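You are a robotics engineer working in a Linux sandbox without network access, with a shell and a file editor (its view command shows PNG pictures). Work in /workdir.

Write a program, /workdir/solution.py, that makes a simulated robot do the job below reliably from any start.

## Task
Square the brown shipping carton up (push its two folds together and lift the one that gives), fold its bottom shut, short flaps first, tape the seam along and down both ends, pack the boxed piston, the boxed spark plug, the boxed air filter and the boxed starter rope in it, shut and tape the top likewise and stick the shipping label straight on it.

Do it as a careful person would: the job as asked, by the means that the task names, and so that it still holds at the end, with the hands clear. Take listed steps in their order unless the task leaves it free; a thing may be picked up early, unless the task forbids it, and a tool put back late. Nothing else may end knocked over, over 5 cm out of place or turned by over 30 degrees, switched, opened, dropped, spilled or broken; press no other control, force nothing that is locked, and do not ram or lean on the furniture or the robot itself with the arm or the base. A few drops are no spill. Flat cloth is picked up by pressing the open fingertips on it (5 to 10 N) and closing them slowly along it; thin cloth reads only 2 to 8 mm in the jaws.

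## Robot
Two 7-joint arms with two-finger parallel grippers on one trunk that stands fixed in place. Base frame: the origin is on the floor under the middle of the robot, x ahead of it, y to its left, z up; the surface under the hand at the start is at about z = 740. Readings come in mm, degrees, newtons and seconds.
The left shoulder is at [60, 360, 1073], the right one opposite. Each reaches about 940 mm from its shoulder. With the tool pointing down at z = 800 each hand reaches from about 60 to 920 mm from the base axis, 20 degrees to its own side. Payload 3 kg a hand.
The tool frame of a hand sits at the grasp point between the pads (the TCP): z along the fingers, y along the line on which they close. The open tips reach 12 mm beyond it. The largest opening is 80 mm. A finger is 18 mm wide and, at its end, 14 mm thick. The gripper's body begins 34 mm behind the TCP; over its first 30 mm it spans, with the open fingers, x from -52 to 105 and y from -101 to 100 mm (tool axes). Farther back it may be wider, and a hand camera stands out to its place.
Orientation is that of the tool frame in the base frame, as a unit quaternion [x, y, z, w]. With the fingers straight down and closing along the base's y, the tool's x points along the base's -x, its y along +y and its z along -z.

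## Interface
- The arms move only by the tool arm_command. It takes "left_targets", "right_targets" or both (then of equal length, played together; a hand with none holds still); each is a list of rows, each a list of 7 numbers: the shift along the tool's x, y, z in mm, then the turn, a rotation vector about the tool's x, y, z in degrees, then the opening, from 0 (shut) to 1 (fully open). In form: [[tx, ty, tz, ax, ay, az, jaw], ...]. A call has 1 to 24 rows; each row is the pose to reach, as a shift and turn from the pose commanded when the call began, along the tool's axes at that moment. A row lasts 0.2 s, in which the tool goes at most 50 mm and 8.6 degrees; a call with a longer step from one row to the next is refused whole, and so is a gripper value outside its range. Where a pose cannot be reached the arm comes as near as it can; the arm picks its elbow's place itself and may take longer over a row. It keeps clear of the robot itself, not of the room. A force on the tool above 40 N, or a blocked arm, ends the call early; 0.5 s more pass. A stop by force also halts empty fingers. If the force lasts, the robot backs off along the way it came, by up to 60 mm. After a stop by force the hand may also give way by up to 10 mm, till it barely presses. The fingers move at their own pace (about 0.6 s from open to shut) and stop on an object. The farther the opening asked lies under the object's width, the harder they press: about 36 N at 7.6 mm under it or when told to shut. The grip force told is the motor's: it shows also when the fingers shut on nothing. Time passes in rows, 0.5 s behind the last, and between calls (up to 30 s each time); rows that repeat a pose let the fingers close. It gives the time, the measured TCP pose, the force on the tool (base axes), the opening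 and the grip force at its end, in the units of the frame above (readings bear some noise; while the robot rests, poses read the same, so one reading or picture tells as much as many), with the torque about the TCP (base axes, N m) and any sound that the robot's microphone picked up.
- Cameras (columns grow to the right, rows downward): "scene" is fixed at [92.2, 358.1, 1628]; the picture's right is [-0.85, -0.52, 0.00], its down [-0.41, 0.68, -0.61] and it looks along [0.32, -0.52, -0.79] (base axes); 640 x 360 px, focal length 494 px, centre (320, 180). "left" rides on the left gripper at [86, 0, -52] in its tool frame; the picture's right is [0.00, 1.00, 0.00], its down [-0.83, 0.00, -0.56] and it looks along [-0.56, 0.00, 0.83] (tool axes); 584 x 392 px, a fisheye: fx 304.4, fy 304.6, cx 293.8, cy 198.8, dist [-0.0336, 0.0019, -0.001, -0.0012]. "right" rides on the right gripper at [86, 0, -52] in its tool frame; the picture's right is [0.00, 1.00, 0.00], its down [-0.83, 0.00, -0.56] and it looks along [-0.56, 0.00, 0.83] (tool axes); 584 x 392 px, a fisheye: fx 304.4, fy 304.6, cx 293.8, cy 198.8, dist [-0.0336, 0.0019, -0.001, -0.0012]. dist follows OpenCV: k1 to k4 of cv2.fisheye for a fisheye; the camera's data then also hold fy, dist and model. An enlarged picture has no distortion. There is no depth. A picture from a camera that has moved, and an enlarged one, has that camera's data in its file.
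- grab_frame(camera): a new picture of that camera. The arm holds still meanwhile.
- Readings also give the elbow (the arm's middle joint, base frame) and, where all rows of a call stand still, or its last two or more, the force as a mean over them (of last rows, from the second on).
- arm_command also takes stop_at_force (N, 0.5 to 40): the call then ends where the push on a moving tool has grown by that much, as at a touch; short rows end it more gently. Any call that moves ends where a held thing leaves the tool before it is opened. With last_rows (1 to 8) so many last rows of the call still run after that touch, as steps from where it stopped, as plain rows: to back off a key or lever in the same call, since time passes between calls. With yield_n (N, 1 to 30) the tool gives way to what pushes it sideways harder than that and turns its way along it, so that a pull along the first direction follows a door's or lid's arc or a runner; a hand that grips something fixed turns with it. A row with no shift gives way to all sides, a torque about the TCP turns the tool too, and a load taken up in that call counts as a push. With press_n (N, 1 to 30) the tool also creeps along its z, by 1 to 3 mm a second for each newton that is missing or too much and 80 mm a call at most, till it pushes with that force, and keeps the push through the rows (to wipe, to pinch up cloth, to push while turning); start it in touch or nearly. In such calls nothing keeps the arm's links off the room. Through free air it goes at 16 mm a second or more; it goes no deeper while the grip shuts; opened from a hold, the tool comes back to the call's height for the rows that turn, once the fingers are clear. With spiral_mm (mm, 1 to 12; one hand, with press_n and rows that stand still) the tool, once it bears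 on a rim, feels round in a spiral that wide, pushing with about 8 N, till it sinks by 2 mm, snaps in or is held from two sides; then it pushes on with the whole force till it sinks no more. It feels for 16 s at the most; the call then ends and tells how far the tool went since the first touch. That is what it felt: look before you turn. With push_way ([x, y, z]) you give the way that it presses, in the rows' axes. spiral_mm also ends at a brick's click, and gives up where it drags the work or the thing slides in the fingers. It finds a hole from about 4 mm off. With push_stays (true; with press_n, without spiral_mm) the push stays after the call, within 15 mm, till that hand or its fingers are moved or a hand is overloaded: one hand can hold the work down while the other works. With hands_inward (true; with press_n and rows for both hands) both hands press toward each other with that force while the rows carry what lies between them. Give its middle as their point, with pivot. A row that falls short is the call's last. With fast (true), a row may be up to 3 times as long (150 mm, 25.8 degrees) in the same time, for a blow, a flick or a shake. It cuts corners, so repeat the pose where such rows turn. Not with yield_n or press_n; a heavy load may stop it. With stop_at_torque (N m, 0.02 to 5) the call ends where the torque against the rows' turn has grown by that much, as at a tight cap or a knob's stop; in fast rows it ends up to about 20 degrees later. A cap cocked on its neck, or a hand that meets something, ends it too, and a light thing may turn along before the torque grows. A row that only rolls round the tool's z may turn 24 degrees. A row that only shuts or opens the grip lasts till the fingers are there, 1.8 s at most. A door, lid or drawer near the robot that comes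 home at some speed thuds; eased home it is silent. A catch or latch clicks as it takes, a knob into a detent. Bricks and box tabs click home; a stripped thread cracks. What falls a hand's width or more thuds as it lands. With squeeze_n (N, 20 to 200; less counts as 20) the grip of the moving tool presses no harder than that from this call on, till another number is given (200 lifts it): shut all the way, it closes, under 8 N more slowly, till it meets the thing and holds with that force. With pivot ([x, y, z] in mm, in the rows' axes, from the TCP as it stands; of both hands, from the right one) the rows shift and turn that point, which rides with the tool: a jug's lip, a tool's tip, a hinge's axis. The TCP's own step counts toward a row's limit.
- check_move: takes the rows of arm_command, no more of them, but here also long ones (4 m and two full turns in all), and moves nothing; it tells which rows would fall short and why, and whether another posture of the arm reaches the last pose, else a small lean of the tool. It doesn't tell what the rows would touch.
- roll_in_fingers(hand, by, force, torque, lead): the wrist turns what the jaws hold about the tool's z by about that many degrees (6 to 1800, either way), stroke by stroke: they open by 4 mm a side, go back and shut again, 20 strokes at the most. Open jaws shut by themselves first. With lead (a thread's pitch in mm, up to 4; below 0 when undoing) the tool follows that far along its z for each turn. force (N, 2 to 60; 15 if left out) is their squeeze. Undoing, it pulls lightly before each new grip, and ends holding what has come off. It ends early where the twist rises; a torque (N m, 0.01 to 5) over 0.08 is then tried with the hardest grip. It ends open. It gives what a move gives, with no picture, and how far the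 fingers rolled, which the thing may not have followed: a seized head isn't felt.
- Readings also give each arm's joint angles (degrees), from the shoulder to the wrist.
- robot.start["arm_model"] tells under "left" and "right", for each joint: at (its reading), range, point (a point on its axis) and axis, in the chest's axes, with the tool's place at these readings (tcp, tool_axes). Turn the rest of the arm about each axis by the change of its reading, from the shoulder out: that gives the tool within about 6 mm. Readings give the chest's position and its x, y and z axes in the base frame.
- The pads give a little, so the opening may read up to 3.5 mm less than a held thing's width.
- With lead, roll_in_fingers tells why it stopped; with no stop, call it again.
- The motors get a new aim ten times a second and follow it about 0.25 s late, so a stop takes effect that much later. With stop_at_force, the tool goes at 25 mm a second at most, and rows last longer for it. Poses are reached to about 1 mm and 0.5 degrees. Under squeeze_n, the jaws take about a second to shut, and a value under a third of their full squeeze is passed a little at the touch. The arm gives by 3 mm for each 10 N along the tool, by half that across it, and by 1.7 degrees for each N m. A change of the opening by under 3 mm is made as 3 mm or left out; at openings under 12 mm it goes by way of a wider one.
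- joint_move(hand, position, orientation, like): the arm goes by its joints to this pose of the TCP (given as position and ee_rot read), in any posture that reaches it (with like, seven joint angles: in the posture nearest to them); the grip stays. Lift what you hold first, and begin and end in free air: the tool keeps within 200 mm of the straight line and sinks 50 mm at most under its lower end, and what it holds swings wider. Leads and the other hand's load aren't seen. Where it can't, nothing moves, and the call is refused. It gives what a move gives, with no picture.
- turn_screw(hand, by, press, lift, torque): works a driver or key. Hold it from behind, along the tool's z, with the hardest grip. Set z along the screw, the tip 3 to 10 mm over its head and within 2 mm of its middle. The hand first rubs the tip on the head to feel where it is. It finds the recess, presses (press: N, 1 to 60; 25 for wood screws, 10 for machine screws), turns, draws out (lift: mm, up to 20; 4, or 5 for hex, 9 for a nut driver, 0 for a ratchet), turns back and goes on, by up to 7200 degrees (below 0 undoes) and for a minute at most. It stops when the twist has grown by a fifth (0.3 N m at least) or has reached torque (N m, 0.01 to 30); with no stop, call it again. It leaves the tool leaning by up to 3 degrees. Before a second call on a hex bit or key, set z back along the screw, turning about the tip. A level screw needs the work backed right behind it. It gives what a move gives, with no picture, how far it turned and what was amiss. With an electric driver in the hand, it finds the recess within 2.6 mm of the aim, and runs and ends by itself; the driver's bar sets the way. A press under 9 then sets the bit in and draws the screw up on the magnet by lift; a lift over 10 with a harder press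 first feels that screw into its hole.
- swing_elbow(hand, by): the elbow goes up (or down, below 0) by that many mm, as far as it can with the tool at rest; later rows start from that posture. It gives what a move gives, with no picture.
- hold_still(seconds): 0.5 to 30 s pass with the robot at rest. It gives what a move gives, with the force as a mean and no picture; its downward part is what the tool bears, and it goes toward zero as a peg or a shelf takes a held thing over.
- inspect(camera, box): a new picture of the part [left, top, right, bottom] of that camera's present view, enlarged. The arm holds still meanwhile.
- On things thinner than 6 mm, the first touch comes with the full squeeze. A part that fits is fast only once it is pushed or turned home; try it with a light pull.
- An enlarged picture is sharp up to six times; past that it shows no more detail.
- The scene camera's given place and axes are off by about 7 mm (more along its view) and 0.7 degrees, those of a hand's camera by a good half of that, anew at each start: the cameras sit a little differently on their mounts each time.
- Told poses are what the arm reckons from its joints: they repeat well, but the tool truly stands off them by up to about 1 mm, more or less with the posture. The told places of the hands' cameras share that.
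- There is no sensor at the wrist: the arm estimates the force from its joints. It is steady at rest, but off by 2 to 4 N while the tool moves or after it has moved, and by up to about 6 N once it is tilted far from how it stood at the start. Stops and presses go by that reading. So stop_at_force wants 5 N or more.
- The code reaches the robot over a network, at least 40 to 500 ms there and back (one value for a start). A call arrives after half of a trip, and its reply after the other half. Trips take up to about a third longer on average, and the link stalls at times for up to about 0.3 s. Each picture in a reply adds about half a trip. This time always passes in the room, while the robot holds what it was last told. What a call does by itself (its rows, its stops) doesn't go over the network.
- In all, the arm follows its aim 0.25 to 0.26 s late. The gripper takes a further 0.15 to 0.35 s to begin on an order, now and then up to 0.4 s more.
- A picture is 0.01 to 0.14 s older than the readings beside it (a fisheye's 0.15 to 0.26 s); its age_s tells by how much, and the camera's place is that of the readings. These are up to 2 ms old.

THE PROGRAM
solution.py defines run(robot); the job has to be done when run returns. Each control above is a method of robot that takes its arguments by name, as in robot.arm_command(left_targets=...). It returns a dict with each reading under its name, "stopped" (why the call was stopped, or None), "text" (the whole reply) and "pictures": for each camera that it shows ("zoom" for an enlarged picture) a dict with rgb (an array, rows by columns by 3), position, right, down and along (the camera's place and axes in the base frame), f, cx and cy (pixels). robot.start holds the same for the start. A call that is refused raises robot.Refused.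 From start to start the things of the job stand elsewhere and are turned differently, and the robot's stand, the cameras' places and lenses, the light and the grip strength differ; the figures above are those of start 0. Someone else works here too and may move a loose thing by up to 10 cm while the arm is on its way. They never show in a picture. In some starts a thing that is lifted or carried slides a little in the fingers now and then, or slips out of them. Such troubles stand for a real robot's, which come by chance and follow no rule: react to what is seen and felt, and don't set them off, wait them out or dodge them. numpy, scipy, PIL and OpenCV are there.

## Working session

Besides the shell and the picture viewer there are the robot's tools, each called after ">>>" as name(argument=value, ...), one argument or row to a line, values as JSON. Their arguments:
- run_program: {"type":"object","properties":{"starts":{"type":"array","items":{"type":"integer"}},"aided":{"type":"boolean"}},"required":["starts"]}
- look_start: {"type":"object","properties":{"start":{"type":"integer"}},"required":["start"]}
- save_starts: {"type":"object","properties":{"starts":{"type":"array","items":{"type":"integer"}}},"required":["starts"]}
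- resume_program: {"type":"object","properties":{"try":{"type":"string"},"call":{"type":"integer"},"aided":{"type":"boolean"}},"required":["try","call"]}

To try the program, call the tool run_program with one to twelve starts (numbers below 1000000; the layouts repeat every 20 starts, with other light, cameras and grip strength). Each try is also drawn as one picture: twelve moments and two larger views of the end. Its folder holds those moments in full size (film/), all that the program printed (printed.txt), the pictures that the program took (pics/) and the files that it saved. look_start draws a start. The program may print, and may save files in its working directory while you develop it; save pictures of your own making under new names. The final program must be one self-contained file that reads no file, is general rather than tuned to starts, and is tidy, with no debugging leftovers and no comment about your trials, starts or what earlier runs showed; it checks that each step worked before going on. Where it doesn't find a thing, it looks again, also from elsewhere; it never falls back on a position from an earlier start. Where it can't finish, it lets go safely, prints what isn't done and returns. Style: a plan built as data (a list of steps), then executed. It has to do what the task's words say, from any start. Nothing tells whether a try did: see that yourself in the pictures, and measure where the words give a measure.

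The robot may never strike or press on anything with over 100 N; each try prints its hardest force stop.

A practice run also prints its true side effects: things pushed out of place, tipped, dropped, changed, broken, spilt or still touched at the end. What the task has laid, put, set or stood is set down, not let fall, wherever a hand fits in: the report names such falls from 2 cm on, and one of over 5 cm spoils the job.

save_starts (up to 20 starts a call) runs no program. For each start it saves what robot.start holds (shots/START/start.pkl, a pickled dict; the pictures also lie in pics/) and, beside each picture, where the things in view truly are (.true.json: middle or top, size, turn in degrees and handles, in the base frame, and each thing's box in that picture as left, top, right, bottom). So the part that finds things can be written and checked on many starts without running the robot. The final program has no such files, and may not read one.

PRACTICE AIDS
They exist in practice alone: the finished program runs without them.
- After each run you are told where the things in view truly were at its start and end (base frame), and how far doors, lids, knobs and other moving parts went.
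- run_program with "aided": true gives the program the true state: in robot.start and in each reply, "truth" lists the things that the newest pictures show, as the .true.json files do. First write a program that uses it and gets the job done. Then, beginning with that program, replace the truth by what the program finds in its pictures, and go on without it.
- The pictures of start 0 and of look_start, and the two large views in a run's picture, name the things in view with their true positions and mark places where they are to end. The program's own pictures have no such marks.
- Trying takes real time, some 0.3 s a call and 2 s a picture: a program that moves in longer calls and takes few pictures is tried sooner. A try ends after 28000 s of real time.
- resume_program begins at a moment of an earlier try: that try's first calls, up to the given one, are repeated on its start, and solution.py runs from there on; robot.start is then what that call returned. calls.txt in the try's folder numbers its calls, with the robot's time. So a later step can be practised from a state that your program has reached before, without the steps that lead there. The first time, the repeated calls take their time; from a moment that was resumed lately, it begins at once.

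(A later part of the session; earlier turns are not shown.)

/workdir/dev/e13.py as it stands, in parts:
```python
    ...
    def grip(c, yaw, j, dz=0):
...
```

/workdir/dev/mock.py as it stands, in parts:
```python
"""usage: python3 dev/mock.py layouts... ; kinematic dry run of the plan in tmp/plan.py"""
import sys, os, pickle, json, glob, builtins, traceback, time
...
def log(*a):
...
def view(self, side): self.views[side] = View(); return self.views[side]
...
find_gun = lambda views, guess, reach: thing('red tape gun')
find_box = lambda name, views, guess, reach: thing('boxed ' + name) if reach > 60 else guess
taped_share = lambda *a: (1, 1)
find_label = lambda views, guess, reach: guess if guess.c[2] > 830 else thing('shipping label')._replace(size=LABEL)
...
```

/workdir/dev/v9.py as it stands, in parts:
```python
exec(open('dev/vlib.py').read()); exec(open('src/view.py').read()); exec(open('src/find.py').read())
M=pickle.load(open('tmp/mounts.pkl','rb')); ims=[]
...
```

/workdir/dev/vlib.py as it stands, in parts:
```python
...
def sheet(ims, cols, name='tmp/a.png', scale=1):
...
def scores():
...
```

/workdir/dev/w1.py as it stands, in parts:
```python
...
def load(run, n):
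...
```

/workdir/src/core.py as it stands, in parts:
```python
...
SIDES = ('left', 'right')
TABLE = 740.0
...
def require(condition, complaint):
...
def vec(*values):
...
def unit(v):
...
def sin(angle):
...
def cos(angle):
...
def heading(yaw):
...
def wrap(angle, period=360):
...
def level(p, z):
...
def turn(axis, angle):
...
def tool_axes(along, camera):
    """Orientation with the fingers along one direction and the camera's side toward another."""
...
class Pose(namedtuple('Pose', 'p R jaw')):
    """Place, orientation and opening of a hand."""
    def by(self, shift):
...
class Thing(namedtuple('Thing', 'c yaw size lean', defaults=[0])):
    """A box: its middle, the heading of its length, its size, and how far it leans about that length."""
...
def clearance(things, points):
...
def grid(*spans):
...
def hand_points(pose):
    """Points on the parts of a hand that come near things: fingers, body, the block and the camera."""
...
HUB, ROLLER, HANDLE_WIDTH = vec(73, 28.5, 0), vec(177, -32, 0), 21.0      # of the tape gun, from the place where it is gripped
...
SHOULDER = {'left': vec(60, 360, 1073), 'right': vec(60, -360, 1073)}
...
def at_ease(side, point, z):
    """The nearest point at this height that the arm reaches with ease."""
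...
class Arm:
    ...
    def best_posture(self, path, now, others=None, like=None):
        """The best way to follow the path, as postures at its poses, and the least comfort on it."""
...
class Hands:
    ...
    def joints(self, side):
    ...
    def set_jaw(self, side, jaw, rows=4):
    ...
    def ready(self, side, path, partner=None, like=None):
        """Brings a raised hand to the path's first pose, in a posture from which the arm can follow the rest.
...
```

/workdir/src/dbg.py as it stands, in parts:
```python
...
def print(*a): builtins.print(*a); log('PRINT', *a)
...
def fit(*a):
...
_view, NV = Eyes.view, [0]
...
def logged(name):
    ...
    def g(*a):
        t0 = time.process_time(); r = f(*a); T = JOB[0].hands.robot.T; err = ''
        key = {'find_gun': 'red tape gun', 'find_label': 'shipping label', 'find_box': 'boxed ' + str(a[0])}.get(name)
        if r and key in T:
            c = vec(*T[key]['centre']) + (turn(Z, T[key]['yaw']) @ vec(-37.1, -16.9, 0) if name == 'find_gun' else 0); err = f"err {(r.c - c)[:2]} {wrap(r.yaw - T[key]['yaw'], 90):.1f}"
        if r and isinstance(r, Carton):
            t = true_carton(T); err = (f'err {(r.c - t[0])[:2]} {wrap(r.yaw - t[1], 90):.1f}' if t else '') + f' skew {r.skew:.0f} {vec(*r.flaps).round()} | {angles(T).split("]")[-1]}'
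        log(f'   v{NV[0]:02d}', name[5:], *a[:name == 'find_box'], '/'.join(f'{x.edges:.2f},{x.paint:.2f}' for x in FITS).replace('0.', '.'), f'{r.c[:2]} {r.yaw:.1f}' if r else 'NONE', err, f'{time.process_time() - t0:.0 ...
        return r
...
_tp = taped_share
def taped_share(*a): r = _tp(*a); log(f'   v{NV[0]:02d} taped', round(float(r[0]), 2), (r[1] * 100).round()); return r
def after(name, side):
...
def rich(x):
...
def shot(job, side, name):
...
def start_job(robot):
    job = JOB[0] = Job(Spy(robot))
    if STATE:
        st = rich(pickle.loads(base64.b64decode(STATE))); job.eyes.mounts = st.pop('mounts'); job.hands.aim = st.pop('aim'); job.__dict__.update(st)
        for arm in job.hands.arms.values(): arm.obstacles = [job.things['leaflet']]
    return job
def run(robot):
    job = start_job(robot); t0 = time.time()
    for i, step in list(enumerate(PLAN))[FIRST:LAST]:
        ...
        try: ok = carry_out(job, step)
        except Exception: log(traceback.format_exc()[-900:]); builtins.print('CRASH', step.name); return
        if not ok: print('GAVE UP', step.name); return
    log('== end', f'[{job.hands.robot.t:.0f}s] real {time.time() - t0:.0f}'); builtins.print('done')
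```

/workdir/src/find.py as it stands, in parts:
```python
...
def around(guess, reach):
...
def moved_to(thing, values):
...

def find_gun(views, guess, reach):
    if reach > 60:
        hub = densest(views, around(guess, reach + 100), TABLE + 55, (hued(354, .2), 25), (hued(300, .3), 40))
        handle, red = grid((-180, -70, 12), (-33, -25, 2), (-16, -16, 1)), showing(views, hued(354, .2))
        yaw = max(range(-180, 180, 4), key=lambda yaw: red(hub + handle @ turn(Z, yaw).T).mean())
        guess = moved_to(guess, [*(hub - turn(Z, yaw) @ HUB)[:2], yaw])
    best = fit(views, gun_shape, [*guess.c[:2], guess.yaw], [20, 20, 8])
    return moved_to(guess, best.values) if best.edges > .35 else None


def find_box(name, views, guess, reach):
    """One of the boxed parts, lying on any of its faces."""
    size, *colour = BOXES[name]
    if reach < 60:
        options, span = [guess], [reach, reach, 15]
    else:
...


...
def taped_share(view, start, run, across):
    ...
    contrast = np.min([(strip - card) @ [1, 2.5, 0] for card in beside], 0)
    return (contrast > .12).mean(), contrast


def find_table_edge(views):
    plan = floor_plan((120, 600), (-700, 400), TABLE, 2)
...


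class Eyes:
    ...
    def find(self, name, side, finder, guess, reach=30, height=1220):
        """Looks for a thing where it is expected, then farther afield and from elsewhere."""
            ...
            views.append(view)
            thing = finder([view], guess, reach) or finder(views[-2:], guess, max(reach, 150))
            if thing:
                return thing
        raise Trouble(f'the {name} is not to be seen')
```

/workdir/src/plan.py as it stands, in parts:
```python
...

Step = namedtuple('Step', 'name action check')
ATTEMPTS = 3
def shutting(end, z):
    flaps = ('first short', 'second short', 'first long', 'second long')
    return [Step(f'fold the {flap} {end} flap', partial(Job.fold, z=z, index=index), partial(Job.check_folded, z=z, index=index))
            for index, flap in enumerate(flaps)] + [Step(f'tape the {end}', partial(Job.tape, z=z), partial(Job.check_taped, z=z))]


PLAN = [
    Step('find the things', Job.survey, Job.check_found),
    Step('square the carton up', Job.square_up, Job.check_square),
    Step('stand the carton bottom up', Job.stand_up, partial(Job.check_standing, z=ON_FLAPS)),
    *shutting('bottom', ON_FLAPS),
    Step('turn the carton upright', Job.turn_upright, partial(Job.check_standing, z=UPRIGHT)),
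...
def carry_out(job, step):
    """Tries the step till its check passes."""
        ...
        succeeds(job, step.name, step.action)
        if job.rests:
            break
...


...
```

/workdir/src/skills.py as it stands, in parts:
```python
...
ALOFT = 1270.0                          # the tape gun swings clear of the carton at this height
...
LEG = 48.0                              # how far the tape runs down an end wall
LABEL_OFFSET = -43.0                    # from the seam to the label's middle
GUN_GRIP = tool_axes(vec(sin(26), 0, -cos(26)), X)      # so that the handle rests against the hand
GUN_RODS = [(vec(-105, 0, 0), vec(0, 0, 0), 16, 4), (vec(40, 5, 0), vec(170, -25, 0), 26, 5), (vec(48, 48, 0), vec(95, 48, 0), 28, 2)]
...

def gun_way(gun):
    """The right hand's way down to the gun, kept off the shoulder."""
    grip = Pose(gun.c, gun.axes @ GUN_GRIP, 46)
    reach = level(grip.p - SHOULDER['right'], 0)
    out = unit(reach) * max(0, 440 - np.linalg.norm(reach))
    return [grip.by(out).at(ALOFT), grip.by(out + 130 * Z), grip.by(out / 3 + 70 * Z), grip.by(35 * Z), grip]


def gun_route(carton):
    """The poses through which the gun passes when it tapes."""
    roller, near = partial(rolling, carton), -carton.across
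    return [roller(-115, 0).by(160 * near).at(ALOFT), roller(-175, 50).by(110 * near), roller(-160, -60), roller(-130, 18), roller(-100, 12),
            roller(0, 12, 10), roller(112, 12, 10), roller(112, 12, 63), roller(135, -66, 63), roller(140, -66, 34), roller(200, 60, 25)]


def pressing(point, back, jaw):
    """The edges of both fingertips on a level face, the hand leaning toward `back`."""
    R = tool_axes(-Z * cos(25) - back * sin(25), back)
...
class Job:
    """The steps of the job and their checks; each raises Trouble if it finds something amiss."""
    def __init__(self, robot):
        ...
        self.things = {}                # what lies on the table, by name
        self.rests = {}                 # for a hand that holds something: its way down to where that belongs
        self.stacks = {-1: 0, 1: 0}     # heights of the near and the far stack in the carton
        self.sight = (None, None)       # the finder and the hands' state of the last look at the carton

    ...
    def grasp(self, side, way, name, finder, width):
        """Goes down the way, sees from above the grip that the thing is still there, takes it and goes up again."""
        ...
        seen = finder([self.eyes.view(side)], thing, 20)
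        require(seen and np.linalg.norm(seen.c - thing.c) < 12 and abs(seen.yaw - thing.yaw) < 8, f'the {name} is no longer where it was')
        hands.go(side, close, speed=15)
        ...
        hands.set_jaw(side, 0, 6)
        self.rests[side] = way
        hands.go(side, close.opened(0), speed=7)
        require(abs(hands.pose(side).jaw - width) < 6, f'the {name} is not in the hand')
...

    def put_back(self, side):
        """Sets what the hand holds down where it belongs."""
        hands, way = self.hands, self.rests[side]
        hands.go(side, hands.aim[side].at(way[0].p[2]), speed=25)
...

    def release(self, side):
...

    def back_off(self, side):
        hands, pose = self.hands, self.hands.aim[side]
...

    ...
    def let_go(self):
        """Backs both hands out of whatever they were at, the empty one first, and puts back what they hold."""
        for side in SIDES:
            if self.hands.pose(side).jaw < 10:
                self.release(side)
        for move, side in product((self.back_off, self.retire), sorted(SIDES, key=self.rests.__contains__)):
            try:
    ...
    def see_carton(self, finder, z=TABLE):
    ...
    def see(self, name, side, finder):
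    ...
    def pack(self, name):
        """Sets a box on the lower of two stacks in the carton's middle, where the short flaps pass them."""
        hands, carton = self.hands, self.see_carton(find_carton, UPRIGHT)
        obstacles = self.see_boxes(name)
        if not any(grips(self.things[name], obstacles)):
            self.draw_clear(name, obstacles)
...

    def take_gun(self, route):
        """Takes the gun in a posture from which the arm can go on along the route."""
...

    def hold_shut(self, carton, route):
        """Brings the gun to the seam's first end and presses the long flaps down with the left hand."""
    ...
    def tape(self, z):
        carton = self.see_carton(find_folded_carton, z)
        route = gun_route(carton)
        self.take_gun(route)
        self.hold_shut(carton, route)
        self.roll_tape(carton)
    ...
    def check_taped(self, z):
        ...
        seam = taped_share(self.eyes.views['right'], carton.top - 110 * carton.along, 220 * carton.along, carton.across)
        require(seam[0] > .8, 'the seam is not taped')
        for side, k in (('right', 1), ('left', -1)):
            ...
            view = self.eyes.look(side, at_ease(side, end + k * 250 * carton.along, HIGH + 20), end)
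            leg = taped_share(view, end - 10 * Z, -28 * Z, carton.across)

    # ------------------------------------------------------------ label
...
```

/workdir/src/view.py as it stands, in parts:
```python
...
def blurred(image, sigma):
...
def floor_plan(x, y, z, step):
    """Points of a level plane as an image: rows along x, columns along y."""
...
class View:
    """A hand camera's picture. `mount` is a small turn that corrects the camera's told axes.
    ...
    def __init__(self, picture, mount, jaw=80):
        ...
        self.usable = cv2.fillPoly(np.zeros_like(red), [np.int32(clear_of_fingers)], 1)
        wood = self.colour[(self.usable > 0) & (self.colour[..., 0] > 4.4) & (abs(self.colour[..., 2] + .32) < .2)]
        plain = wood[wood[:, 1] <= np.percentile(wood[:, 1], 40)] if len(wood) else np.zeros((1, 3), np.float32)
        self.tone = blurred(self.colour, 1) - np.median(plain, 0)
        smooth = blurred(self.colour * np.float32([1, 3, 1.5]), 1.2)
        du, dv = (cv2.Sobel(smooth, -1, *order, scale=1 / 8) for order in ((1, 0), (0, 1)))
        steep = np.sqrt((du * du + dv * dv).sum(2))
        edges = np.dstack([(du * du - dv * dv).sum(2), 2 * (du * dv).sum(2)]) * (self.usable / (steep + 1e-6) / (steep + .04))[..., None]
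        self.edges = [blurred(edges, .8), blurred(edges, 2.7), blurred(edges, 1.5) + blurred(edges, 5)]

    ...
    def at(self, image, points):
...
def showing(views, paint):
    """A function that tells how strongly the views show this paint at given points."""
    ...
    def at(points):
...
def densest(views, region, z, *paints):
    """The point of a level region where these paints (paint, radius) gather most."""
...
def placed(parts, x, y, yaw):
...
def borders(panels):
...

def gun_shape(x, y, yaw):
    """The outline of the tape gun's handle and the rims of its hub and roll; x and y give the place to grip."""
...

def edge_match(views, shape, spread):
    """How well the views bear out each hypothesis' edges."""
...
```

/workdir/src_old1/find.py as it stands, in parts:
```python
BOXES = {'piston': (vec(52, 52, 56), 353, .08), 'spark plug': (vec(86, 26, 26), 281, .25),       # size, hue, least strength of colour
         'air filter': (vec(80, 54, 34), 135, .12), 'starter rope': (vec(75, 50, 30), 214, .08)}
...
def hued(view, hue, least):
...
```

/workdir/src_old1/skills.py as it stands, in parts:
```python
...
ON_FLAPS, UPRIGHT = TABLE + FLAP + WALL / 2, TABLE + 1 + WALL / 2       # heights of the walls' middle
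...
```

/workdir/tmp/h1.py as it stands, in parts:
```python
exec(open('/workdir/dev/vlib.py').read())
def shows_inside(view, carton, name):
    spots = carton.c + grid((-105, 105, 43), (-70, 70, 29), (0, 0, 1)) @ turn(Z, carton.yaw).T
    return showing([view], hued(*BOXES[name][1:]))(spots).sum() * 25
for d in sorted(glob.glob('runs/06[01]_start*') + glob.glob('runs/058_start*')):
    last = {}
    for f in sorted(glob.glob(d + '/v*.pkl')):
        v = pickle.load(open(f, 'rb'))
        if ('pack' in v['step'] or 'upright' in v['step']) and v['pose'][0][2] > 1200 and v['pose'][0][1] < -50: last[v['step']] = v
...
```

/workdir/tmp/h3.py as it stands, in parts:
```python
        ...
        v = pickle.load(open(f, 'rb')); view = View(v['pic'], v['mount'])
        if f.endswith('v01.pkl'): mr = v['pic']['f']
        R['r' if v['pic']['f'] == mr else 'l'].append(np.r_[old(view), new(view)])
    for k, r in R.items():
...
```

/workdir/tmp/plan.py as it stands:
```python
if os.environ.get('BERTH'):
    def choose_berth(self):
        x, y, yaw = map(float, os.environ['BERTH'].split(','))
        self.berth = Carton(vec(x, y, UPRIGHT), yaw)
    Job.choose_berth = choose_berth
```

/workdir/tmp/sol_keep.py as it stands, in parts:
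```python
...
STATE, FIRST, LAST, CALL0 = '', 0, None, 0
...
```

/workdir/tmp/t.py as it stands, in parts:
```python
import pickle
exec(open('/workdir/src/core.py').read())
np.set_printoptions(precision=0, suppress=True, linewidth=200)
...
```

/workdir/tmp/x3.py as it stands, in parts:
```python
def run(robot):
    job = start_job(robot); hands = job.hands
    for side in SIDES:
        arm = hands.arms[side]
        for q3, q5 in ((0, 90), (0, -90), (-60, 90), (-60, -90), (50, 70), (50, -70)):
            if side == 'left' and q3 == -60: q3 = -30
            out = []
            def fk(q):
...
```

```bash
cd /workdir && sed -i "s/if f.endswith('v01.pkl'): mr = v\['pic'\]\['f'\]/if f.endswith('v05.pkl'): ml = None/; s/R\['r' if v\['pic'\]\['f'\] == mr else 'l'\]/R['r' if int(f[-6:-4]) < 5 or (int(f[-6:-4]) > 8 and v['pose'][0][1] < -60 and 'label on' not in v['step'] or 'gun' in v['step']) else 'l']/" tmp/h3.py && python3 tmp/h3.py | sed 's/\.//g; s/  */ /g'
```

```text
058_start202 l 6 old [495 7 -25] dev [-19 -0 -1] [10 1 1] new [497 8 -25] dev [-18 -0 -1] [8 2 1]
058_start202 r 30 old [506 9 -24] dev [-19 -0 -1] [17 0 1] new [508 9 -24] dev [-19 -0 -1] [18 1 1]
058_start207 l 5 old [492 8 -26] dev [-8 -0 -0] [19 0 1] new [493 8 -26] dev [-7 -0 -0] [20 0 1]
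058_start207 r 28 old [498 13 -29] dev [-16 -0 -1] [12 0 1] new [498 13 -29] dev [-15 -0 -0] [12 0 1]
058_start218 l 5 old [493 10 -27] dev [-13 -1 -1] [2 0 1] new [494 10 -27] dev [-12 -0 -1] [2 0 1]
058_start218 r 27 old [501 9 -25] dev [-24 -0 -1] [12 0 1] new [501 9 -25] dev [-25 -0 -1] [12 0 1]
058_start219 l 7 old [501 7 -24] dev [-36 -0 -2] [14 5 1] new [501 7 -24] dev [-35 -0 -2] [15 5 1]
058_start219 r 27 old [510 11 -25] dev [-24 -0 -1] [7 0 0] new [510 11 -25] dev [-24 -0 -1] [8 0 0]
061_start218 l 13 old [491 9 -27] dev [-11 -0 -1] [6 0 1] new [492 10 -27] dev [-10 -0 -1] [6 0 1]
061_start218 r 42 old [502 9 -25] dev [-26 -0 -1] [10 0 1] new [503 9 -25] dev [-27 -0 -1] [10 0 1]
061_start302 l 4 old [510 11 -26] dev [-19 -0 -0] [7 0 0] new [510 11 -26] dev [-19 -0 -0] [7 0 0]
061_start302 r 18 old [500 11 -26] dev [-15 -0 -1] [11 0 1] new [501 11 -26] dev [-16 -0 -1] [11 1 1]
061_start307 l 17 old [510 13 -29] dev [-20 -1 -1] [11 0 1] new [513 13 -28] dev [-21 -1 -1] [10 1 1]
061_start307 r 33 old [513 12 -28] dev [-12 -0 -1] [15 0 1] new [514 12 -28] dev [-14 -0 -1] [14 0 1]
061_start311 l 17 old [510 12 -29] dev [-23 -1 -1] [14 1 2] new [511 12 -29] dev [-23 -0 -3] [15 1 2]
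061_start311 r 37 old [498 11 -28] dev [-23 -4 -5] [12 2 12] new [507 12 -32] dev [-15 -0 -0] [7 0 1]
061_start312 l 4 old [514 15 -27] dev [-15 -0 -1] [6 0 0] new [515 15 -27] dev [-14 -0 -1] [6 0 0]
061_start312 r 24 old [509 10 -27] dev [-16 -0 -1] [14 0 1] new [510 10 -27] dev [-17 -0 -1] [14 0 1]
061_start319 l 18 old [490 12 -29] dev [-11 -6 -2] [22 1 2] new [492 12 -30] dev [-11 -6 -1] [23 0 2]
061_start319 r 36 old [511 6 -28] dev [-15 -0 -2] [26 1 1] new [512 6 -28] dev [-16 -1 -2] [25 1 1]
```

```bash
cd /workdir && python3 - <<'E'
import re
s=open('src/view.py').read()
old=s[s.index("        wood = self.colour[(self.usable > 0)"):s.index("        smooth = blurred(self.colour * np")]
new='''        tone = blurred(self.colour, 1)
        wood = tone[(self.usable > 0) & (tone[..., 0] > 4.4) & (abs(tone[..., 2] + .35) < .25)]
        require(len(wood), 'a camera does not show the table')
        wood = wood[abs(wood[:, 2] - np.percentile(wood[:, 2], 35, method='nearest')) < .08]
        self.tone = tone - np.median(wood[wood[:, 1] <= np.percentile(wood[:, 1], 40)], 0)
'''
s=s.replace(old,new); open('src/view.py','w').write(s)
E
python3 tmp/h1.py | grep 061; python3 - <<'E'
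exec(open('/workdir/dev/vlib.py').read())
ims=[]
for n,z in (('v44',795),('v44',780),('v18',795),('v18',745)):
    v=pickle.load(open(f'runs/061_start218/{n}.pkl','rb')); view=View(v['pic'],v['mount']); t=v['T']['red tape gun']; print(t['centre'],t['yaw'],t['tilt'])
    k = -1 if t['tilt']>90 else 1
    c=vec(*t['centre'])+turn(Z,t['yaw'])@vec(-37.1,-16.9*k,0)
    P=floor_plan((-130,210),(-70,100),0,.6)*[1,k,1]; P=level(c,z)+P@turn(Z,t['yaw']).T
    im=view.at(v['pic']['rgb'],P).copy()
    for x in range(-100,201,50): im[int((x+130)/.6),::6]=(0,255,255)
    for y in range(-50,100,50): im[::6,int((y+70)/.6)]=(0,255,255)
    ims.append(im)
sheet(ims,4)
E
```

```text
061_start218 upri [0 0 0 0] pist [1559    0    0    0] plug [1701 1411    0    0] filt [1669   15 2197    0] rope [ 146    0 1780 1942] 
061_start302 
061_start307 upri [0 0 0 0] pist [1666    0    0    0] plug [1730 1484    0    0] filt [1820   45 2282    0] rope [   0    2 2202 1265] 
061_start311 upri [0 0 0 0] pist [771   0   0   0] plug [ 829 1165    0    0] filt [ 806    0 1857    0] rope [   0    0 1726 1702] 
061_start312 
061_start319 upri [0 0 0 0] pist [1483    0    0    0] plug [1467 1256    0    0] filt [1593    0 2219    0] rope [   0    0 1920 1969] 
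[555.0, -686.0, 767.0] -14.0 176
[555.0, -686.0, 767.0] -14.0 176
[594.0, -506.0, 769.0] 2.0 0
[594.0, -506.0, 769.0] 2.0 0
```

View /workdir/tmp/a.png

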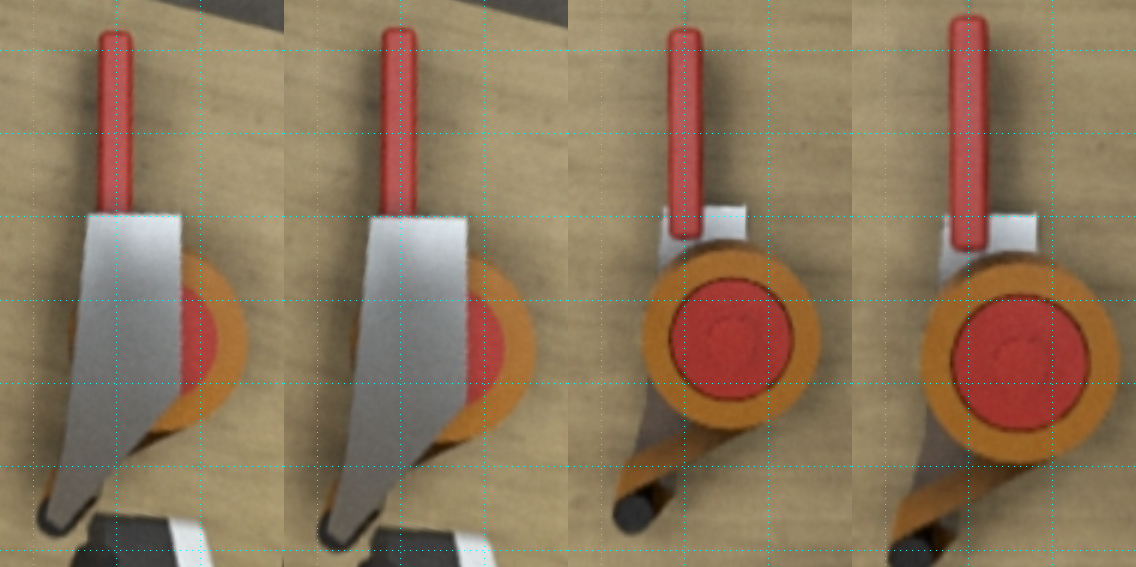

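```bash
cd /workdir && cp -r src tmp/src_065 && python3 - <<'E'
def sub(path, old, new, n=1):
    s = open(path).read(); assert s.count(old) >= 1, (path, old); assert n is None or s.count(old) == n, (path, old, s.count(old)); open(path, 'w').write(s.replace(old, new))
F, S, P, D = 'src/find.py', 'src/skills.py', 'src/plan.py', 'src/dbg.py'
sub(F, "    return (contrast > .12).mean(), contrast\n", "    return (contrast > .12).mean()\n")
sub(F, "def find_table_edge(views):", '''def shows_inside(view, carton, name):
    """Whether the view shows this box's colour in the open carton."""
    spots = carton.c + grid((-105, 105, 43), (-70, 70, 29), (0, 0, 1)) @ turn(Z, carton.yaw).T
    return showing([view], hued(*BOXES[name][1:]))(spots).mean() > .008


def find_table_edge(views):''')
sub(D, "def taped_share(*a): r = _tp(*a); log(f'   v{NV[0]:02d} taped', round(float(r[0]), 2), (r[1] * 100).round()); return r", "def taped_share(*a): r = _tp(*a); log(f'   v{NV[0]:02d} taped', round(float(r), 2)); return r")
sub('dev/mock.py', "taped_share = lambda *a: (1, 1)", "taped_share = shows_inside = lambda *a: 1")
sub(S, "require(seam[0] > .8, 'the seam is not taped')", "require(seam > .8, 'the seam is not taped')")
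sub(S, "            leg = taped_share(view, end - 10 * Z, -28 * Z, carton.across)\n", "            require(taped_share(view, end - 10 * Z, -28 * Z, carton.across) > .6, f'the tape does not run down the {side} end')\n")
sub(S, "        self.rests = {}                 # for a hand that holds something: its way down to where that belongs\n",
 "        self.held = {}                  # for a hand that holds something: its name and the way down to where it belongs\n        self.lost = {}                  # where the things belong that have slipped out of a hand\n")
sub(S, "        self.rests[side] = way\n", "        self.held[side] = name, way\n")
sub(S, "hands, way = self.hands, self.rests[side]", "hands, (_, way) = self.hands, self.held[side]")
sub(S, "self.rests", "self.held", None)
sub(P, "job.rests", "job.held")
sub(S, '''    def back_off(self, side):''', '''    def feel_for_loss(self, side):
        """If the fingers have shut on nothing, what they held is to be sought below them."""
        if side in self.held:
            self.hands.set_jaw(side, 0)
            pose, name = self.hands.pose(side), self.held[side][0]
            if pose.jaw < 10:
                thing = self.things[name]
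                self.lost.setdefault(name, thing)
                self.things[name] = thing._replace(c=level(pose.p, thing.c[2]))
                self.release(side)

    def back_off(self, side):''')
sub(S, '''        for side in SIDES:
            if self.hands.pose(side).jaw < 10:
                self.release(side)
        for move, side in product((self.back_off, self.retire),''', '''        for move, side in product((self.feel_for_loss, self.back_off, self.retire),''')
sub(S, '''        self.see_carton(find_carton, UPRIGHT)
        require(name not in self.things, f'the {name} is not in the carton')
''', '''        """Sees the box in the carton, unless the hand has felt it come to rest there."""
        carton = self.see_carton(find_carton, UPRIGHT)
        require(name not in self.things or shows_inside(self.eyes.views['right'], carton, name), f'the {name} is not in the carton')
        self.things.pop(name, None)
''')
E
grep -n "def check_packed" -A6 src/skills.py; for s in 311 307 319; do grep -h "taped" runs/061_start$s/log.txt | cut -c1-100; done
```

```text
524:    def check_packed(self, name):
525-        """Sees the box in the carton, unless the hand has felt it come to rest there."""
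526-        carton = self.see_carton(find_carton, UPRIGHT)
527-        require(name not in self.things or shows_inside(self.eyes.views['right'], carton, name), f'the {name} is not in the carton')
528-        self.things.pop(name, None)
529-
530-    # ------------------------------------------------------------ taping
   v20 taped 0.0 [  -7.   -8.  -12.   -9. -161. -159. -119. -105.   -2.   -0.    2.    8.]
   @ ['check_taped', 'require']
PRINT Trying to tape the bottom: the seam is not taped.
   v24 taped 1.0 [27. 23. 21. 20. 21. 21. 20. 22. 21. 22. 22. 24.]
   v25 taped 1.0 [26. 24. 23. 23. 23. 24. 25. 26. 25. 24. 25. 25.]
   v26 taped 1.0 [25. 24. 21. 21. 22. 23. 26. 27. 27. 24. 24. 23.]
   v48 taped 1.0 [27. 27. 26. 23. 24. 24. 28. 29. 28. 26. 24. 24.]
   v49 taped 1.0 [23. 25. 24. 25. 26. 26. 26. 26. 26. 26. 27. 27.]
   v50 taped 1.0 [24. 25. 24. 25. 25. 25. 25. 26. 27. 28. 29. 29.]
   v20 taped 1.0 [25. 24. 24. 22. 21. 17. 20. 24. 22. 19. 21. 21.]
   v21 taped 1.0 [19. 18. 18. 18. 20. 20. 20. 20. 20. 20. 21. 22.]
   v22 taped 1.0 [18. 24. 25. 26. 29. 28. 26. 28. 27. 28. 31. 31.]
   v44 taped 1.0 [25. 25. 24. 23. 26. 23. 25. 27. 28. 26. 22. 25.]
   v45 taped 1.0 [20. 20. 18. 17. 18. 18. 19. 19. 20. 20. 21. 21.]
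   v46 taped 1.0 [25. 28. 27. 26. 26. 26. 26. 26. 25. 24. 24. 24.]
   v23 taped 1.0 [26. 23. 23. 22. 22. 23. 21. 23. 23. 23. 24. 24.]
   v24 taped 1.0 [19. 17. 16. 16. 16. 17. 17. 18. 17. 18. 18. 18.]
   v25 taped 1.0 [29. 26. 25. 24. 25. 26. 26. 26. 26. 26. 24. 24.]
   v48 taped 1.0 [26. 27. 27. 25. 25. 27. 27. 28. 29. 28. 25. 25.]
   v49 taped 1.0 [22. 22. 22. 21. 21. 20. 20. 20. 19. 19. 20. 20.]
   v50 taped 1.0 [29. 27. 27. 26. 27. 27. 28. 28. 29. 29. 28. 27.]
```

```bash
cd /workdir && cat > dev/ed.py <<'E'
import os; os.chdir('/workdir')
def sub(path, old, new, n=1):
    s = open(path).read(); assert s.count(old) >= 1, (path, old); assert n is None or s.count(old) == n, (path, old, s.count(old)); open(path, 'w').write(s.replace(old, new))
def between(path, a, b, new):
    s = open(path).read(); i = s.index(a); j = s.index(b, i); open(path, 'w').write(s[:i] + new + s[j:])
C, V, F, S, P, D, M = 'src/core.py', 'src/view.py', 'src/find.py', 'src/skills.py', 'src/plan.py', 'src/dbg.py', 'dev/mock.py'
E
python3 - <<'E'
exec(open('/workdir/dev/ed.py').read())
between(V, "def gun_shape(", "def edge_match(", '''def gun_shape(lean, x, y, yaw):
    """The outline of the tape gun's handle, its rims and, if it is upside down, its plate; x and y give the place to grip."""
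    handle = borders(np.array([[[vec(-115, -HANDLE_WIDTH / 2, TABLE + 39), 128 * X, HANDLE_WIDTH * Y]]]))[0, [0, 1, 0, 1, 0, 1, 2, 3]]
    rims = [[level(HUB, TABLE + 55) + radius * heading(angle), radius * (heading(angle + 20) - heading(angle))]
            for radius in (37.5, 54.5) for angle in (range(20, 160, 20) if lean else range(0, 360, 20))]
    corners = [level(corner, TABLE + 55) for corner in ((150, 3), (107, 39), (0, 39), (0, -17), (148, -31))]
    plate = [[a, b - a] for a, b in zip(corners, corners[1:])] * 3 if lean else []
    return placed(np.array([*handle, *rims, *plate]) * (1, cos(lean), 1), x, y, yaw)


''')
between(F, "def find_gun(", "def find_box(", '''def find_gun(views, guess, reach):
    """The tape gun, lying on either side."""
    options = [guess]
    if reach > 60:
        hub = densest(views, around(guess, reach + 100), TABLE + 55, (hued(354, .2), 25), (hued(300, .3), 40))
        handle, red, options = grid((-107, 3, 12), (-4, 4, 2), (-16, -16, 1)), showing(views, hued(354, .2)), []
        for lean, offset in ((0, HUB), (180, HUB + 22 * Y)):
            guns = [Thing(hub - turn(Z, yaw) @ (offset * (1, cos(lean), 1)), yaw, guess.size, lean) for yaw in range(-180, 180, 4)]
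            options.append(max(guns, key=lambda gun: red(gun.c + handle @ turn(Z, gun.yaw).T).mean()))
    fits = [(fit(views, partial(gun_shape, gun.lean), [*gun.c[:2], gun.yaw], [20, 20, 8]), gun) for gun in options]
    best, gun = max(fits, key=lambda found: found[0].edges)
    return moved_to(guess, best.values)._replace(lean=gun.lean) if best.edges > .35 else None


''')
E
cat > tmp/g1.py <<'E'
exec(open('/workdir/dev/vlib.py').read())
def test(tag, view, t, off):
    k = -1 if t['tilt'] > 90 else 1; c = vec(*t['centre']) + turn(Z, t['yaw']) @ vec(-37.1, -16.9 * k, 0)
    g = find_gun([view], Thing(level(c + off, 769), 0, np.zeros(3)), 150)
    print(tag, t['tilt'], scores(), g and ((g.c - c)[:2], round(wrap(g.yaw - t['yaw']), 1), g.lean))
for n in (18, 42, 43, 44, 45, 47, 48, 49):
    v = pickle.load(open(f'runs/061_start218/v{n}.pkl', 'rb')); test(n, View(v['pic'], v['mount']), v['T']['red tape gun'], vec(70, 90, 0))
for d in sorted(glob.glob('runs/061_start3*') + glob.glob('runs/058_start*')):
    v = pickle.load(open(f'{d}/v04.pkl', 'rb')); m = pickle.load(open(f'{d}/v10.pkl', 'rb'))['mount']; test(d[5:], View(v['pic'], m), v['T']['red tape gun'], vec(-70, 40, 0))
E
python3 tmp/g1.py
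```

```text
18 0 .75,1.00/.39,1.00 (array([-0.1, -0.4]), np.float64(-0.3), 0)
42 176 .30,1.00/.59,1.00 (array([1.6, 2.1]), np.float64(-0.2), 180)Traceback (most recent call last):
  File "/workdir/tmp/g1.py", line 7, in <module>
    v = pickle.load(open(f'runs/061_start218/v{n}.pkl', 'rb')); test(n, View(v['pic'], v['mount']), v['T']['red tape gun'], vec(70, 90, 0))
                                                                                                    ~~~~~~^^^^^^^^^^^^^^^^
KeyError: 'red tape gun'
```

```bash
cd /workdir && sed -i "s/test(n, View(v\['pic'\], v\['mount'\]), v\['T'\]\['red tape gun'\]/tg = v['T'].get('red tape gun') or tg; test(n, View(v['pic'], v['mount']), tg/" tmp/g1.py && python3 tmp/g1.py | sed 's/array//; s/np.float64//'
```

```text
18 0 .75,1.00/.39,1.00 (([-0.1, -0.4]), (-0.3), 0)
42 176 .30,1.00/.59,1.00 (([1.6, 2.1]), (-0.2), 180)
43 176 .29,1.00/.59,1.00 (([0.3, 1.4]), (-0.4), 180)
44 176 .32,1.00/.63,1.00 (([-0.8,  1.9]), (0.6), 180)
45 176 .18,1.00/.19,1.00 None
47 176 .30,1.00/.60,1.00 (([1.5, 2.1]), (-0.0), 180)
48 176 .29,1.00/.59,1.00 (([0.5, 1.3]), (-0.4), 180)
49 176 .31,1.00/.63,1.00 (([-0.4,  1.8]), (0.7), 180)
058_start202 0 .68,1.00/.36,1.00 (([-0.3, -0.5]), (-0.6), 0)
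058_start207 0 .73,1.00/.41,1.00 (([-3.6, -2.1]), (-0.6), 0)
058_start218 0 .74,1.00/.38,1.00 (([1.4, 1. ]), (-0.2), 0)
058_start219 0 .75,1.00/.39,1.00 (([-3.4, -1.6]), (-0.9), 0)
061_start302 0 .63,1.00/.34,1.00 (([-0.4,  1.7]), (-1.1), 0)
061_start307 0 .73,1.00/.42,1.00 (([ 0.7, -0.7]), (-0.5), 0)
061_start311 0 .73,1.00/.36,1.00 (([-1.3, -0.6]), (-0.6), 0)
061_start312 0 .75,1.00/.38,1.00 (([-0.8, -1.1]), (-0.3), 0)
061_start319 0 .75,1.00/.38,1.00 (([ 1.8, -3.1]), (-0.2), 0)
```

```bash
cd /workdir && python3 - <<'E'
exec(open('/workdir/dev/ed.py').read())
sub(F, "lean=gun.lean) if best.edges > .35", "lean=gun.lean) if best.edges > .45")
between(S, "def gun_way(gun):", "def gun_route(", '''def gun_way(gun):
    """The right hand's way down to the gun, kept off the shoulder. An upturned gun is taken by its handle's end, so that it hangs."""
    nose = heading(gun.yaw)
    grip = Pose(gun.c + HANDLE_END * nose - 11 * Z, tool_axes(-Z, nose), 46) if gun.lean else Pose(gun.c, gun.axes @ GUN_GRIP, 46)
    reach = level(grip.p - SHOULDER['right'], 0)
    out = unit(reach) * max(0, 440 - np.linalg.norm(reach))
    return [grip.by(out).at(ALOFT), grip.by(out + 130 * Z), grip.by(out / 3 + 70 * Z), grip.by(35 * Z), grip]


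def laying_over(place):
    """The way on which the hanging gun is swung past the vertical and laid on its other side, its nose pointing ahead."""
    arc = [Pose(place + (HANDLE_END + 320 * (1 - cos(angle))) * X + 290 * sin(angle) * Z, turn(Y, -min(55, 1.2 * angle)) @ tool_axes(-Z, -X), 46)
           for angle in (90, 75, 60, 45, 30, 15, 7, 0)]
    return [Pose(at_ease('right', place, ALOFT), arc[-1].R, 46), arc[0].by(60 * Z), *arc]


''')
sub(S, "LABEL_OFFSET = ", "HANDLE_END = -92.0                      # from the gun's usual grip\nLABEL_OFFSET = ")
between(S, "    def take_gun(self, route):", "    def hold_shut(", '''    def take_gun(self, gun, route):
        """Takes the gun in a posture from which the arm can go on along the route."""
        hands, way = self.hands, gun_way(gun)
        require(clearance([self.carton.box, self.things['leaflet']], hand_points(way[-1])) > 5, 'there is no room to take the tape gun')
        postures = hands.arms['right'].best_posture(route, hands.joints('right'))[0]
        require(postures is not None, 'the tape gun cannot be brought there')
        hands.ready('right', [*way, *way[::-1]], like=postures[0])
        self.grasp('right', way, 'tape gun', find_gun, HANDLE_WIDTH)
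        hands.arms['right'].load = [(a @ GUN_GRIP, b @ GUN_GRIP, radius, n) for a, b, radius, n in GUN_RODS]

    def return_gun(self):
        """Brings a gun that has slipped out of the hand back to its place; if it lies upturned, it is first turned over aside."""
        for _ in range(2 if 'tape gun' in self.lost else 0):
            gun, home = self.see('tape gun', 'right', find_gun), self.lost['tape gun']
            goal = home._replace(c=vec(self.edge + 150, -600, home.c[2]), yaw=0) if gun.lean else home
            way = laying_over(goal.c) if gun.lean else gun_way(goal)
            self.take_gun(gun, way)
            self.held['right'] = 'tape gun', way
            self.put_back('right')
            self.things['tape gun'] = goal
            if not gun.lean:
                del self.lost['tape gun']
                break

    def check_gun_back(self):
        require('tape gun' not in self.lost, 'the tape gun is not in its place')

''')
sub(S, '''        carton = self.see_carton(find_folded_carton, z)
        route = gun_route(carton)
        self.take_gun(route)
''', '''        self.return_gun()
        carton = self.see_carton(find_folded_carton, z)
        gun, route = self.see('tape gun', 'right', find_gun), gun_route(carton)
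        require(not gun.lean, 'the tape gun lies upturned')
        self.take_gun(gun, route)
''')
sub(P, "Step = namedtuple('Step', 'name action check')", "Step = namedtuple('Step', 'name action check vital', defaults=[True])")
between(P, "    return [Step(f'fold the {flap}", "PLAN = [", '''    return [*[Step(f'fold the {flap} {end} flap', partial(Job.fold, z=z, index=index), partial(Job.check_folded, z=z, index=index))
              for index, flap in enumerate(flaps)],
            Step(f'tape the {end}', partial(Job.tape, z=z), partial(Job.check_taped, z=z)),
            Step('have the tape gun back in its place', Job.return_gun, Job.check_gun_back, vital=False)]


''')
s = open(P).read()
open(P, 'w').write(s[:s.index("def run(robot):")] + '''def run(robot):
    job, undone = Job(robot), []
    for step in PLAN:
        if job.held or any(earlier.vital for earlier in undone) or not carry_out(job, step):
            undone.append(step)
    print('Not done: ' + '; '.join(step.name for step in undone) + '.' if undone else 'The carton is packed, taped and labelled.')
''')
sub(D, "if not ok: print('GAVE UP', step.name); return", "if not ok:\n            print('GAVE UP', step.name)\n            if step.vital or job.held: return")
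sub(D, "vec(-37.1, -16.9, 0) if name", "vec(-37.1, -16.9 * cos(r.lean), 0) if name")
sub(D, "st = rich(pickle.loads(base64.b64decode(STATE))); ", "st = rich(pickle.loads(base64.b64decode(STATE))); st.pop('rests', 0); ")
E
cat > tmp/x4.py <<'E'
def run(robot):
    job = start_job(robot)
    job.lost['tape gun'] = home = job.things['tape gun']._replace(c=vec(557, -524, 769), yaw=2)
    job.things['tape gun'] = home._replace(c=vec(520, -560, 769))
    log(carry_out(job, PLAN[8])); shot(job, 'right', 'end'); job.see('tape gun', 'right', find_gun)
E
src/mk 061_start218 8 -x tmp/x4.py
```

```text
resume 061_start218 210
ok 1739 lines
```

>>> resume_program(
  try="061_start218",
  call=210,
  aided=true,
)

```text
start 218: the program ran to its end; ended at 548 s after 40 calls; force stops 0; side effects: none; picture: runs/066_start218/film.png
truly, at the start (base frame, mm): brown shipping carton middle [547.0, -132.0, 742.0], turned -78.0 degrees; boxed piston middle [510.0, 48.0, 768.0], turned 49.0 degrees; brown shipping carton inside top [504.0, -141.0, 828.0], turned -78.0 degrees; boxed spark plug middle [432.0, 210.0, 753.0], turned 66.0 degrees; boxed air filter middle [686.0, 247.0, 757.0], turned 5.0 degrees; boxed starter rope middle [636.0, 109.0, 755.0], turned -129.0 degrees; shipping label middle [752.0, 130.0, 815.0], turned -95.0 degrees; brown shipping carton back wall middle [582.0, -298.0, 752.0], turned to 178.0 degrees (shut 90.0, open 0.0); brown shipping carton back bottom flap middle [491.0, -317.0, 752.0], turned to 0.0 degrees (shut 90.0, open 0.0); brown shipping carton back top flap middle [674.0, -278.0, 752.0], turned to 0.0 degrees (shut 90.0, open 0.0); label feeder middle [778.0, 127.0, 777.0], turned -95.0 degrees; red tape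 gun middle [594.0, -506.0, 769.0], turned 2.0 degrees; brown shipping carton front bottom flap middle [455.0, -151.0, 742.0], turned to 0.0 degrees (shut 90.0, open 0.0); brown shipping carton left wall middle [540.0, -97.0, 749.0], turned to 2.0 degrees (shut 90.0, open 0.0); brown shipping carton front top flap middle [639.0, -112.0, 742.0], turned to 0.0 degrees (shut 90.0, open 0.0); brown shipping carton left bottom flap middle [452.0, -116.0, 749.0], turned to 0.0 degrees (shut 90.0, open 0.0)
truly, at the end (base frame, mm): brown shipping carton middle [438.0, -135.0, 876.0], turned -116.0 degrees; boxed piston middle [517.0, 66.0, 768.0], turned 72.0 degrees; brown shipping carton inside top [516.0, -173.0, 921.0], turned -116.0 degrees; boxed spark plug middle [432.0, 210.0, 753.0], turned 66.0 degrees; boxed air filter middle [686.0, 247.0, 757.0], turned 5.0 degrees; boxed starter rope middle [636.0, 109.0, 755.0], turned -129.0 degrees; shipping label middle [752.0, 130.0, 815.0], turned -95.0 degrees; brown shipping carton right bottom flap middle [481.0, -247.0, 923.0], turned to 90.0 degrees (shut 90.0, open 0.0); brown shipping carton right wall middle [460.0, -285.0, 876.0], turned to 87.8 degrees (shut 90.0, open 0.0); red tape gun middle [594.0, -506.0, 769.0], turned 2.0 degrees; brown shipping carton back bottom flap middle [552.0, -198.0, 927.0], turned to 90.1 degrees (shut 90.0, open 0.0); brown shipping carton back wall middle [591.0, -218.0, 876.0], turned to 92.2 degrees (shut 90.0, open 0.0); brown shipping carton front bottom flap middle [477.0, -154.0, 927.0], turned to 90.3 degrees (shut 90.0, open 0.0); brown shipping carton right top flap middle [460.0, -285.0, 787.0], turned to 0.0 degrees (shut 90.0, open 0.0)
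truly, parts that move: brown shipping carton back wall turns from 90 (shut) to 0 (open) degrees: 178 at the start, 92.2 to 178 on the way, 92.2 at the end; brown shipping carton back bottom flap turns from 90 (shut) to 0 (open) degrees: 0 at the start, 0 to 90.1 on the way, 90.1 at the end; brown shipping carton back top flap turns from 90 (shut) to 0 (open) degrees: 0 at the start, 0 to 1 on the way, 1 at the end; brown shipping carton front bottom flap turns from 90 (shut) to 0 (open) degrees: 0 at the start, 0 to 90.3 on the way, 90.3 at the end; brown shipping carton left wall turns from 90 (shut) to 0 (open) degrees: 2 at the start, 2 to 87.8 on the way, 87.8 at the end; brown shipping carton front top flap turns from 90 (shut) to 0 (open) degrees: 0 at the start, 0 to 1.4 on the way, 1.4 at the end; brown shipping carton left bottom flap turns from 90 (shut) to 0 (open) degrees: 0 at the start, 0 to 90 on the way, 90 at the end; brown shipping carton right bottom flap turns from 90 (shut) to 0 (open) degrees: 90 at the start, 90 to 90 on the way, 90 at the end
Trying to have the tape gun back in its place: the tape gun is no longer where it was.
Trying to have the tape gun back in its place: the tape gun is not in its place.
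```

```bash
cd /workdir && cut -c1-170 runs/066_start218/log.txt | sed 's/ | q[rl].*//' | head -60
```

```text
  . #1 ready+25
  . #2 ready+25
   v01 gun .65,1.00 [ 513.6 -543.2] -9.9 err [  0.3 -15.7] 11.1 0s
   jm right [  54.  -55.  -49.  122.  -49.   75. -156.]
  . #6 ready+25
  . #7 grasp+3 | r z839 d[-0.1  0.7  0.4] F[0.1 1.  0.1] w45.8
   v02 gun .67,1.00 [ 513.1 -556.7] -3.3 err [ -0.2 -29.2] 17.7 0s
   @ ['return_gun', 'g', 'take_gun', 'grasp', 'require']
PRINT Trying to have the tape gun back in its place: the tape gun is no longer where it was.
  . #10 back_off+4 | r z849 d[-0.  -1.1 -0.8] F[ 2.1  2.7 -3.6] w66.0
  . #11 back_off+5 | r z999 d[-0.  -0.7 -0.7] F[ 1.2  0.7 -3.4] w66.0
  . #12 withdraw+1
  . #14 ready+25
   @ ['check_gun_back', 'require']
PRINT Trying to have the tape gun back in its place: the tape gun is not in its place.
  . #15 ready+25
   v03 gun .75,1.00 [ 512.3 -528.1] -21.2 err [-1.  -0.6] -0.2 0s
   jm right [  51.  -51.  -46.  123.  -49.   75. -145.]
  . #19 ready+25
  . #20 grasp+3 | r z838 d[ 0.1  0.6 -0.5] F[ 1.2  1.7 -0.1] w45.8
   v04 gun .72,1.00 [ 508.9 -531.6] -21.6 err [-4.4 -4.1] -0.6 0s
  . #23 grasp+7 | r z804 d[-0.1 -0.2  0.1] F[2.3 1.6 0. ] w45.8
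  . #24 grasp+8 | r z770 d[ 0.1 -0.2  0.5] F[-0.3  0.  -0.1] w45.8
  . #25 grasp+10 | r z769 d[-0.  -0.3  0.4] F[0.4 1.3 0.8] w22.0 g22 T[-17.   3.  15.]
  . #26 grasp+12 | r z804 d[-0.5 -0.6 -0.4] F[ 0.6 -1.5 -6.5] w22.0 g23 T[ 5. 20. 18.]
  . #27 grasp+14 | r z1270 d[-0.7 -0.3  0.2] F[ 1.2  1.3 -7.4] w22.0 g22 T[-21.  33.   5.]
   MOVED red tape gun [ 554. -525.  769.] [553.0, -526.0, 1269.0] -21.0 1
   gun in hand (array([37.7, 17.2, -1.1]), -21.0, 1)
  . #29 put_back+3 | r z1270 d[-0.3 -0.6  0.4] F[ 1.3  2.8 -6.4] w22.0 g23 T[-32.  28.  -4.]
  . #30 ready+25 | r z1270 d[-0.1 -0.6 -0.1] F[ 0.   0.5 -4.7] w22.0 g23 T[-23.  30.   1.]
  . #31 put_back+5 | r z804 d[-0.2 -0.5  0.4] F[-1.1  1.1 -5.7] w22.0 g24 T[-16.   4.   8.]
  . #32 put_back+6 | r z772 d[0. 0. 0.] F[-0.3  1.  -3.9] w22.0 g23 T[-21.  15.  14.]
  . #33 put_back+7 | r z772 d[0.  0.  0.1] F[1.4 1.6 1.1] w46.0
  . #34 put_back+9 | r z803 d[-0.4 -0.2 -0.6] F[1.3 1.  0.1] w46.0
  . #35 put_back+10
True
   MOVED red tape gun [ 553. -526. 1269.] [594.0, -506.0, 769.0] 2.0 0
   jm right [-13.  12.  -3.  91.  -7. 104. -16.]
  . #38 ready+25
   v05 gun .75,1.00 [ 557.7 -525.3] 2.3 err [ 0.2 -1.1] 0.3 0s
```

```bash
cd /workdir && python3 - <<'E'
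exec(open('/workdir/dev/ed.py').read())
between(F, "def find_gun(", "    fits = [(fit(views, partial(gun_shape", '''def find_gun(views, guess, reach):
    """The tape gun, lying on either side."""
    hub = densest(views, around(guess, reach + 100), TABLE + 55, (hued(354, .2), 25), (hued(300, .3), 40))
    handle, red, options = grid((-107, 3, 12), (-4, 4, 2), (-16, -16, 1)), showing(views, hued(354, .2)), [guess]
    for lean, offset in ((0, HUB), (180, HUB + 22 * Y)):
        guns = [Thing(hub - turn(Z, yaw) @ (offset * (1, cos(lean), 1)), yaw, guess.size, lean) for yaw in range(-180, 180, 4)]
        options.append(max(guns, key=lambda gun: red(gun.c + handle @ turn(Z, gun.yaw).T).mean()))
''')
sub(F, "            thing = finder([view], guess, reach) or finder(views[-2:], guess, max(reach, 150))\n", '''            thing = finder([view], guess, reach)
            if not thing or abs(thing.c - guess.c)[:2].max() > .9 * reach:
                thing = finder(views[-2:], guess, max(reach, 150)) or thing
''')
sub(S, "abs(seen.yaw - thing.yaw) < 8", "abs(wrap(seen.yaw - thing.yaw)) < 8")
E
cat > tmp/x4.py <<'E'
def run(robot):
    job = start_job(robot); hands = job.hands
    home = job.things['tape gun']._replace(c=vec(557, -524, 769), yaw=2)
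    job.things['tape gun'] = home._replace(c=vec(520, -560, 769))
    gun = job.see('tape gun', 'right', find_gun)
    if not gun.lean:
        global gun_way
        real, fake = gun_way, gun._replace(lean=180, c=gun.c + 11 * Z)
        gun_way = lambda g: real(fake)
        goal = home._replace(c=vec(job.edge + 150, -600, 769), yaw=0); way = laying_over(goal.c - 11 * Z)
        job.take_gun(gun, way); shot(job, 'scene', 'hang')
        job.held['right'] = 'tape gun', way; job.put_back('right'); job.things['tape gun'] = goal
        gun_way = real
    job.lost['tape gun'] = home
    log(carry_out(job, PLAN[8])); shot(job, 'right', 'end'); job.see('tape gun', 'right', find_gun)
E
src/mk 061_start218 8 -x tmp/x4.py
```

```text
resume 061_start218 210
ok 1749 lines
```

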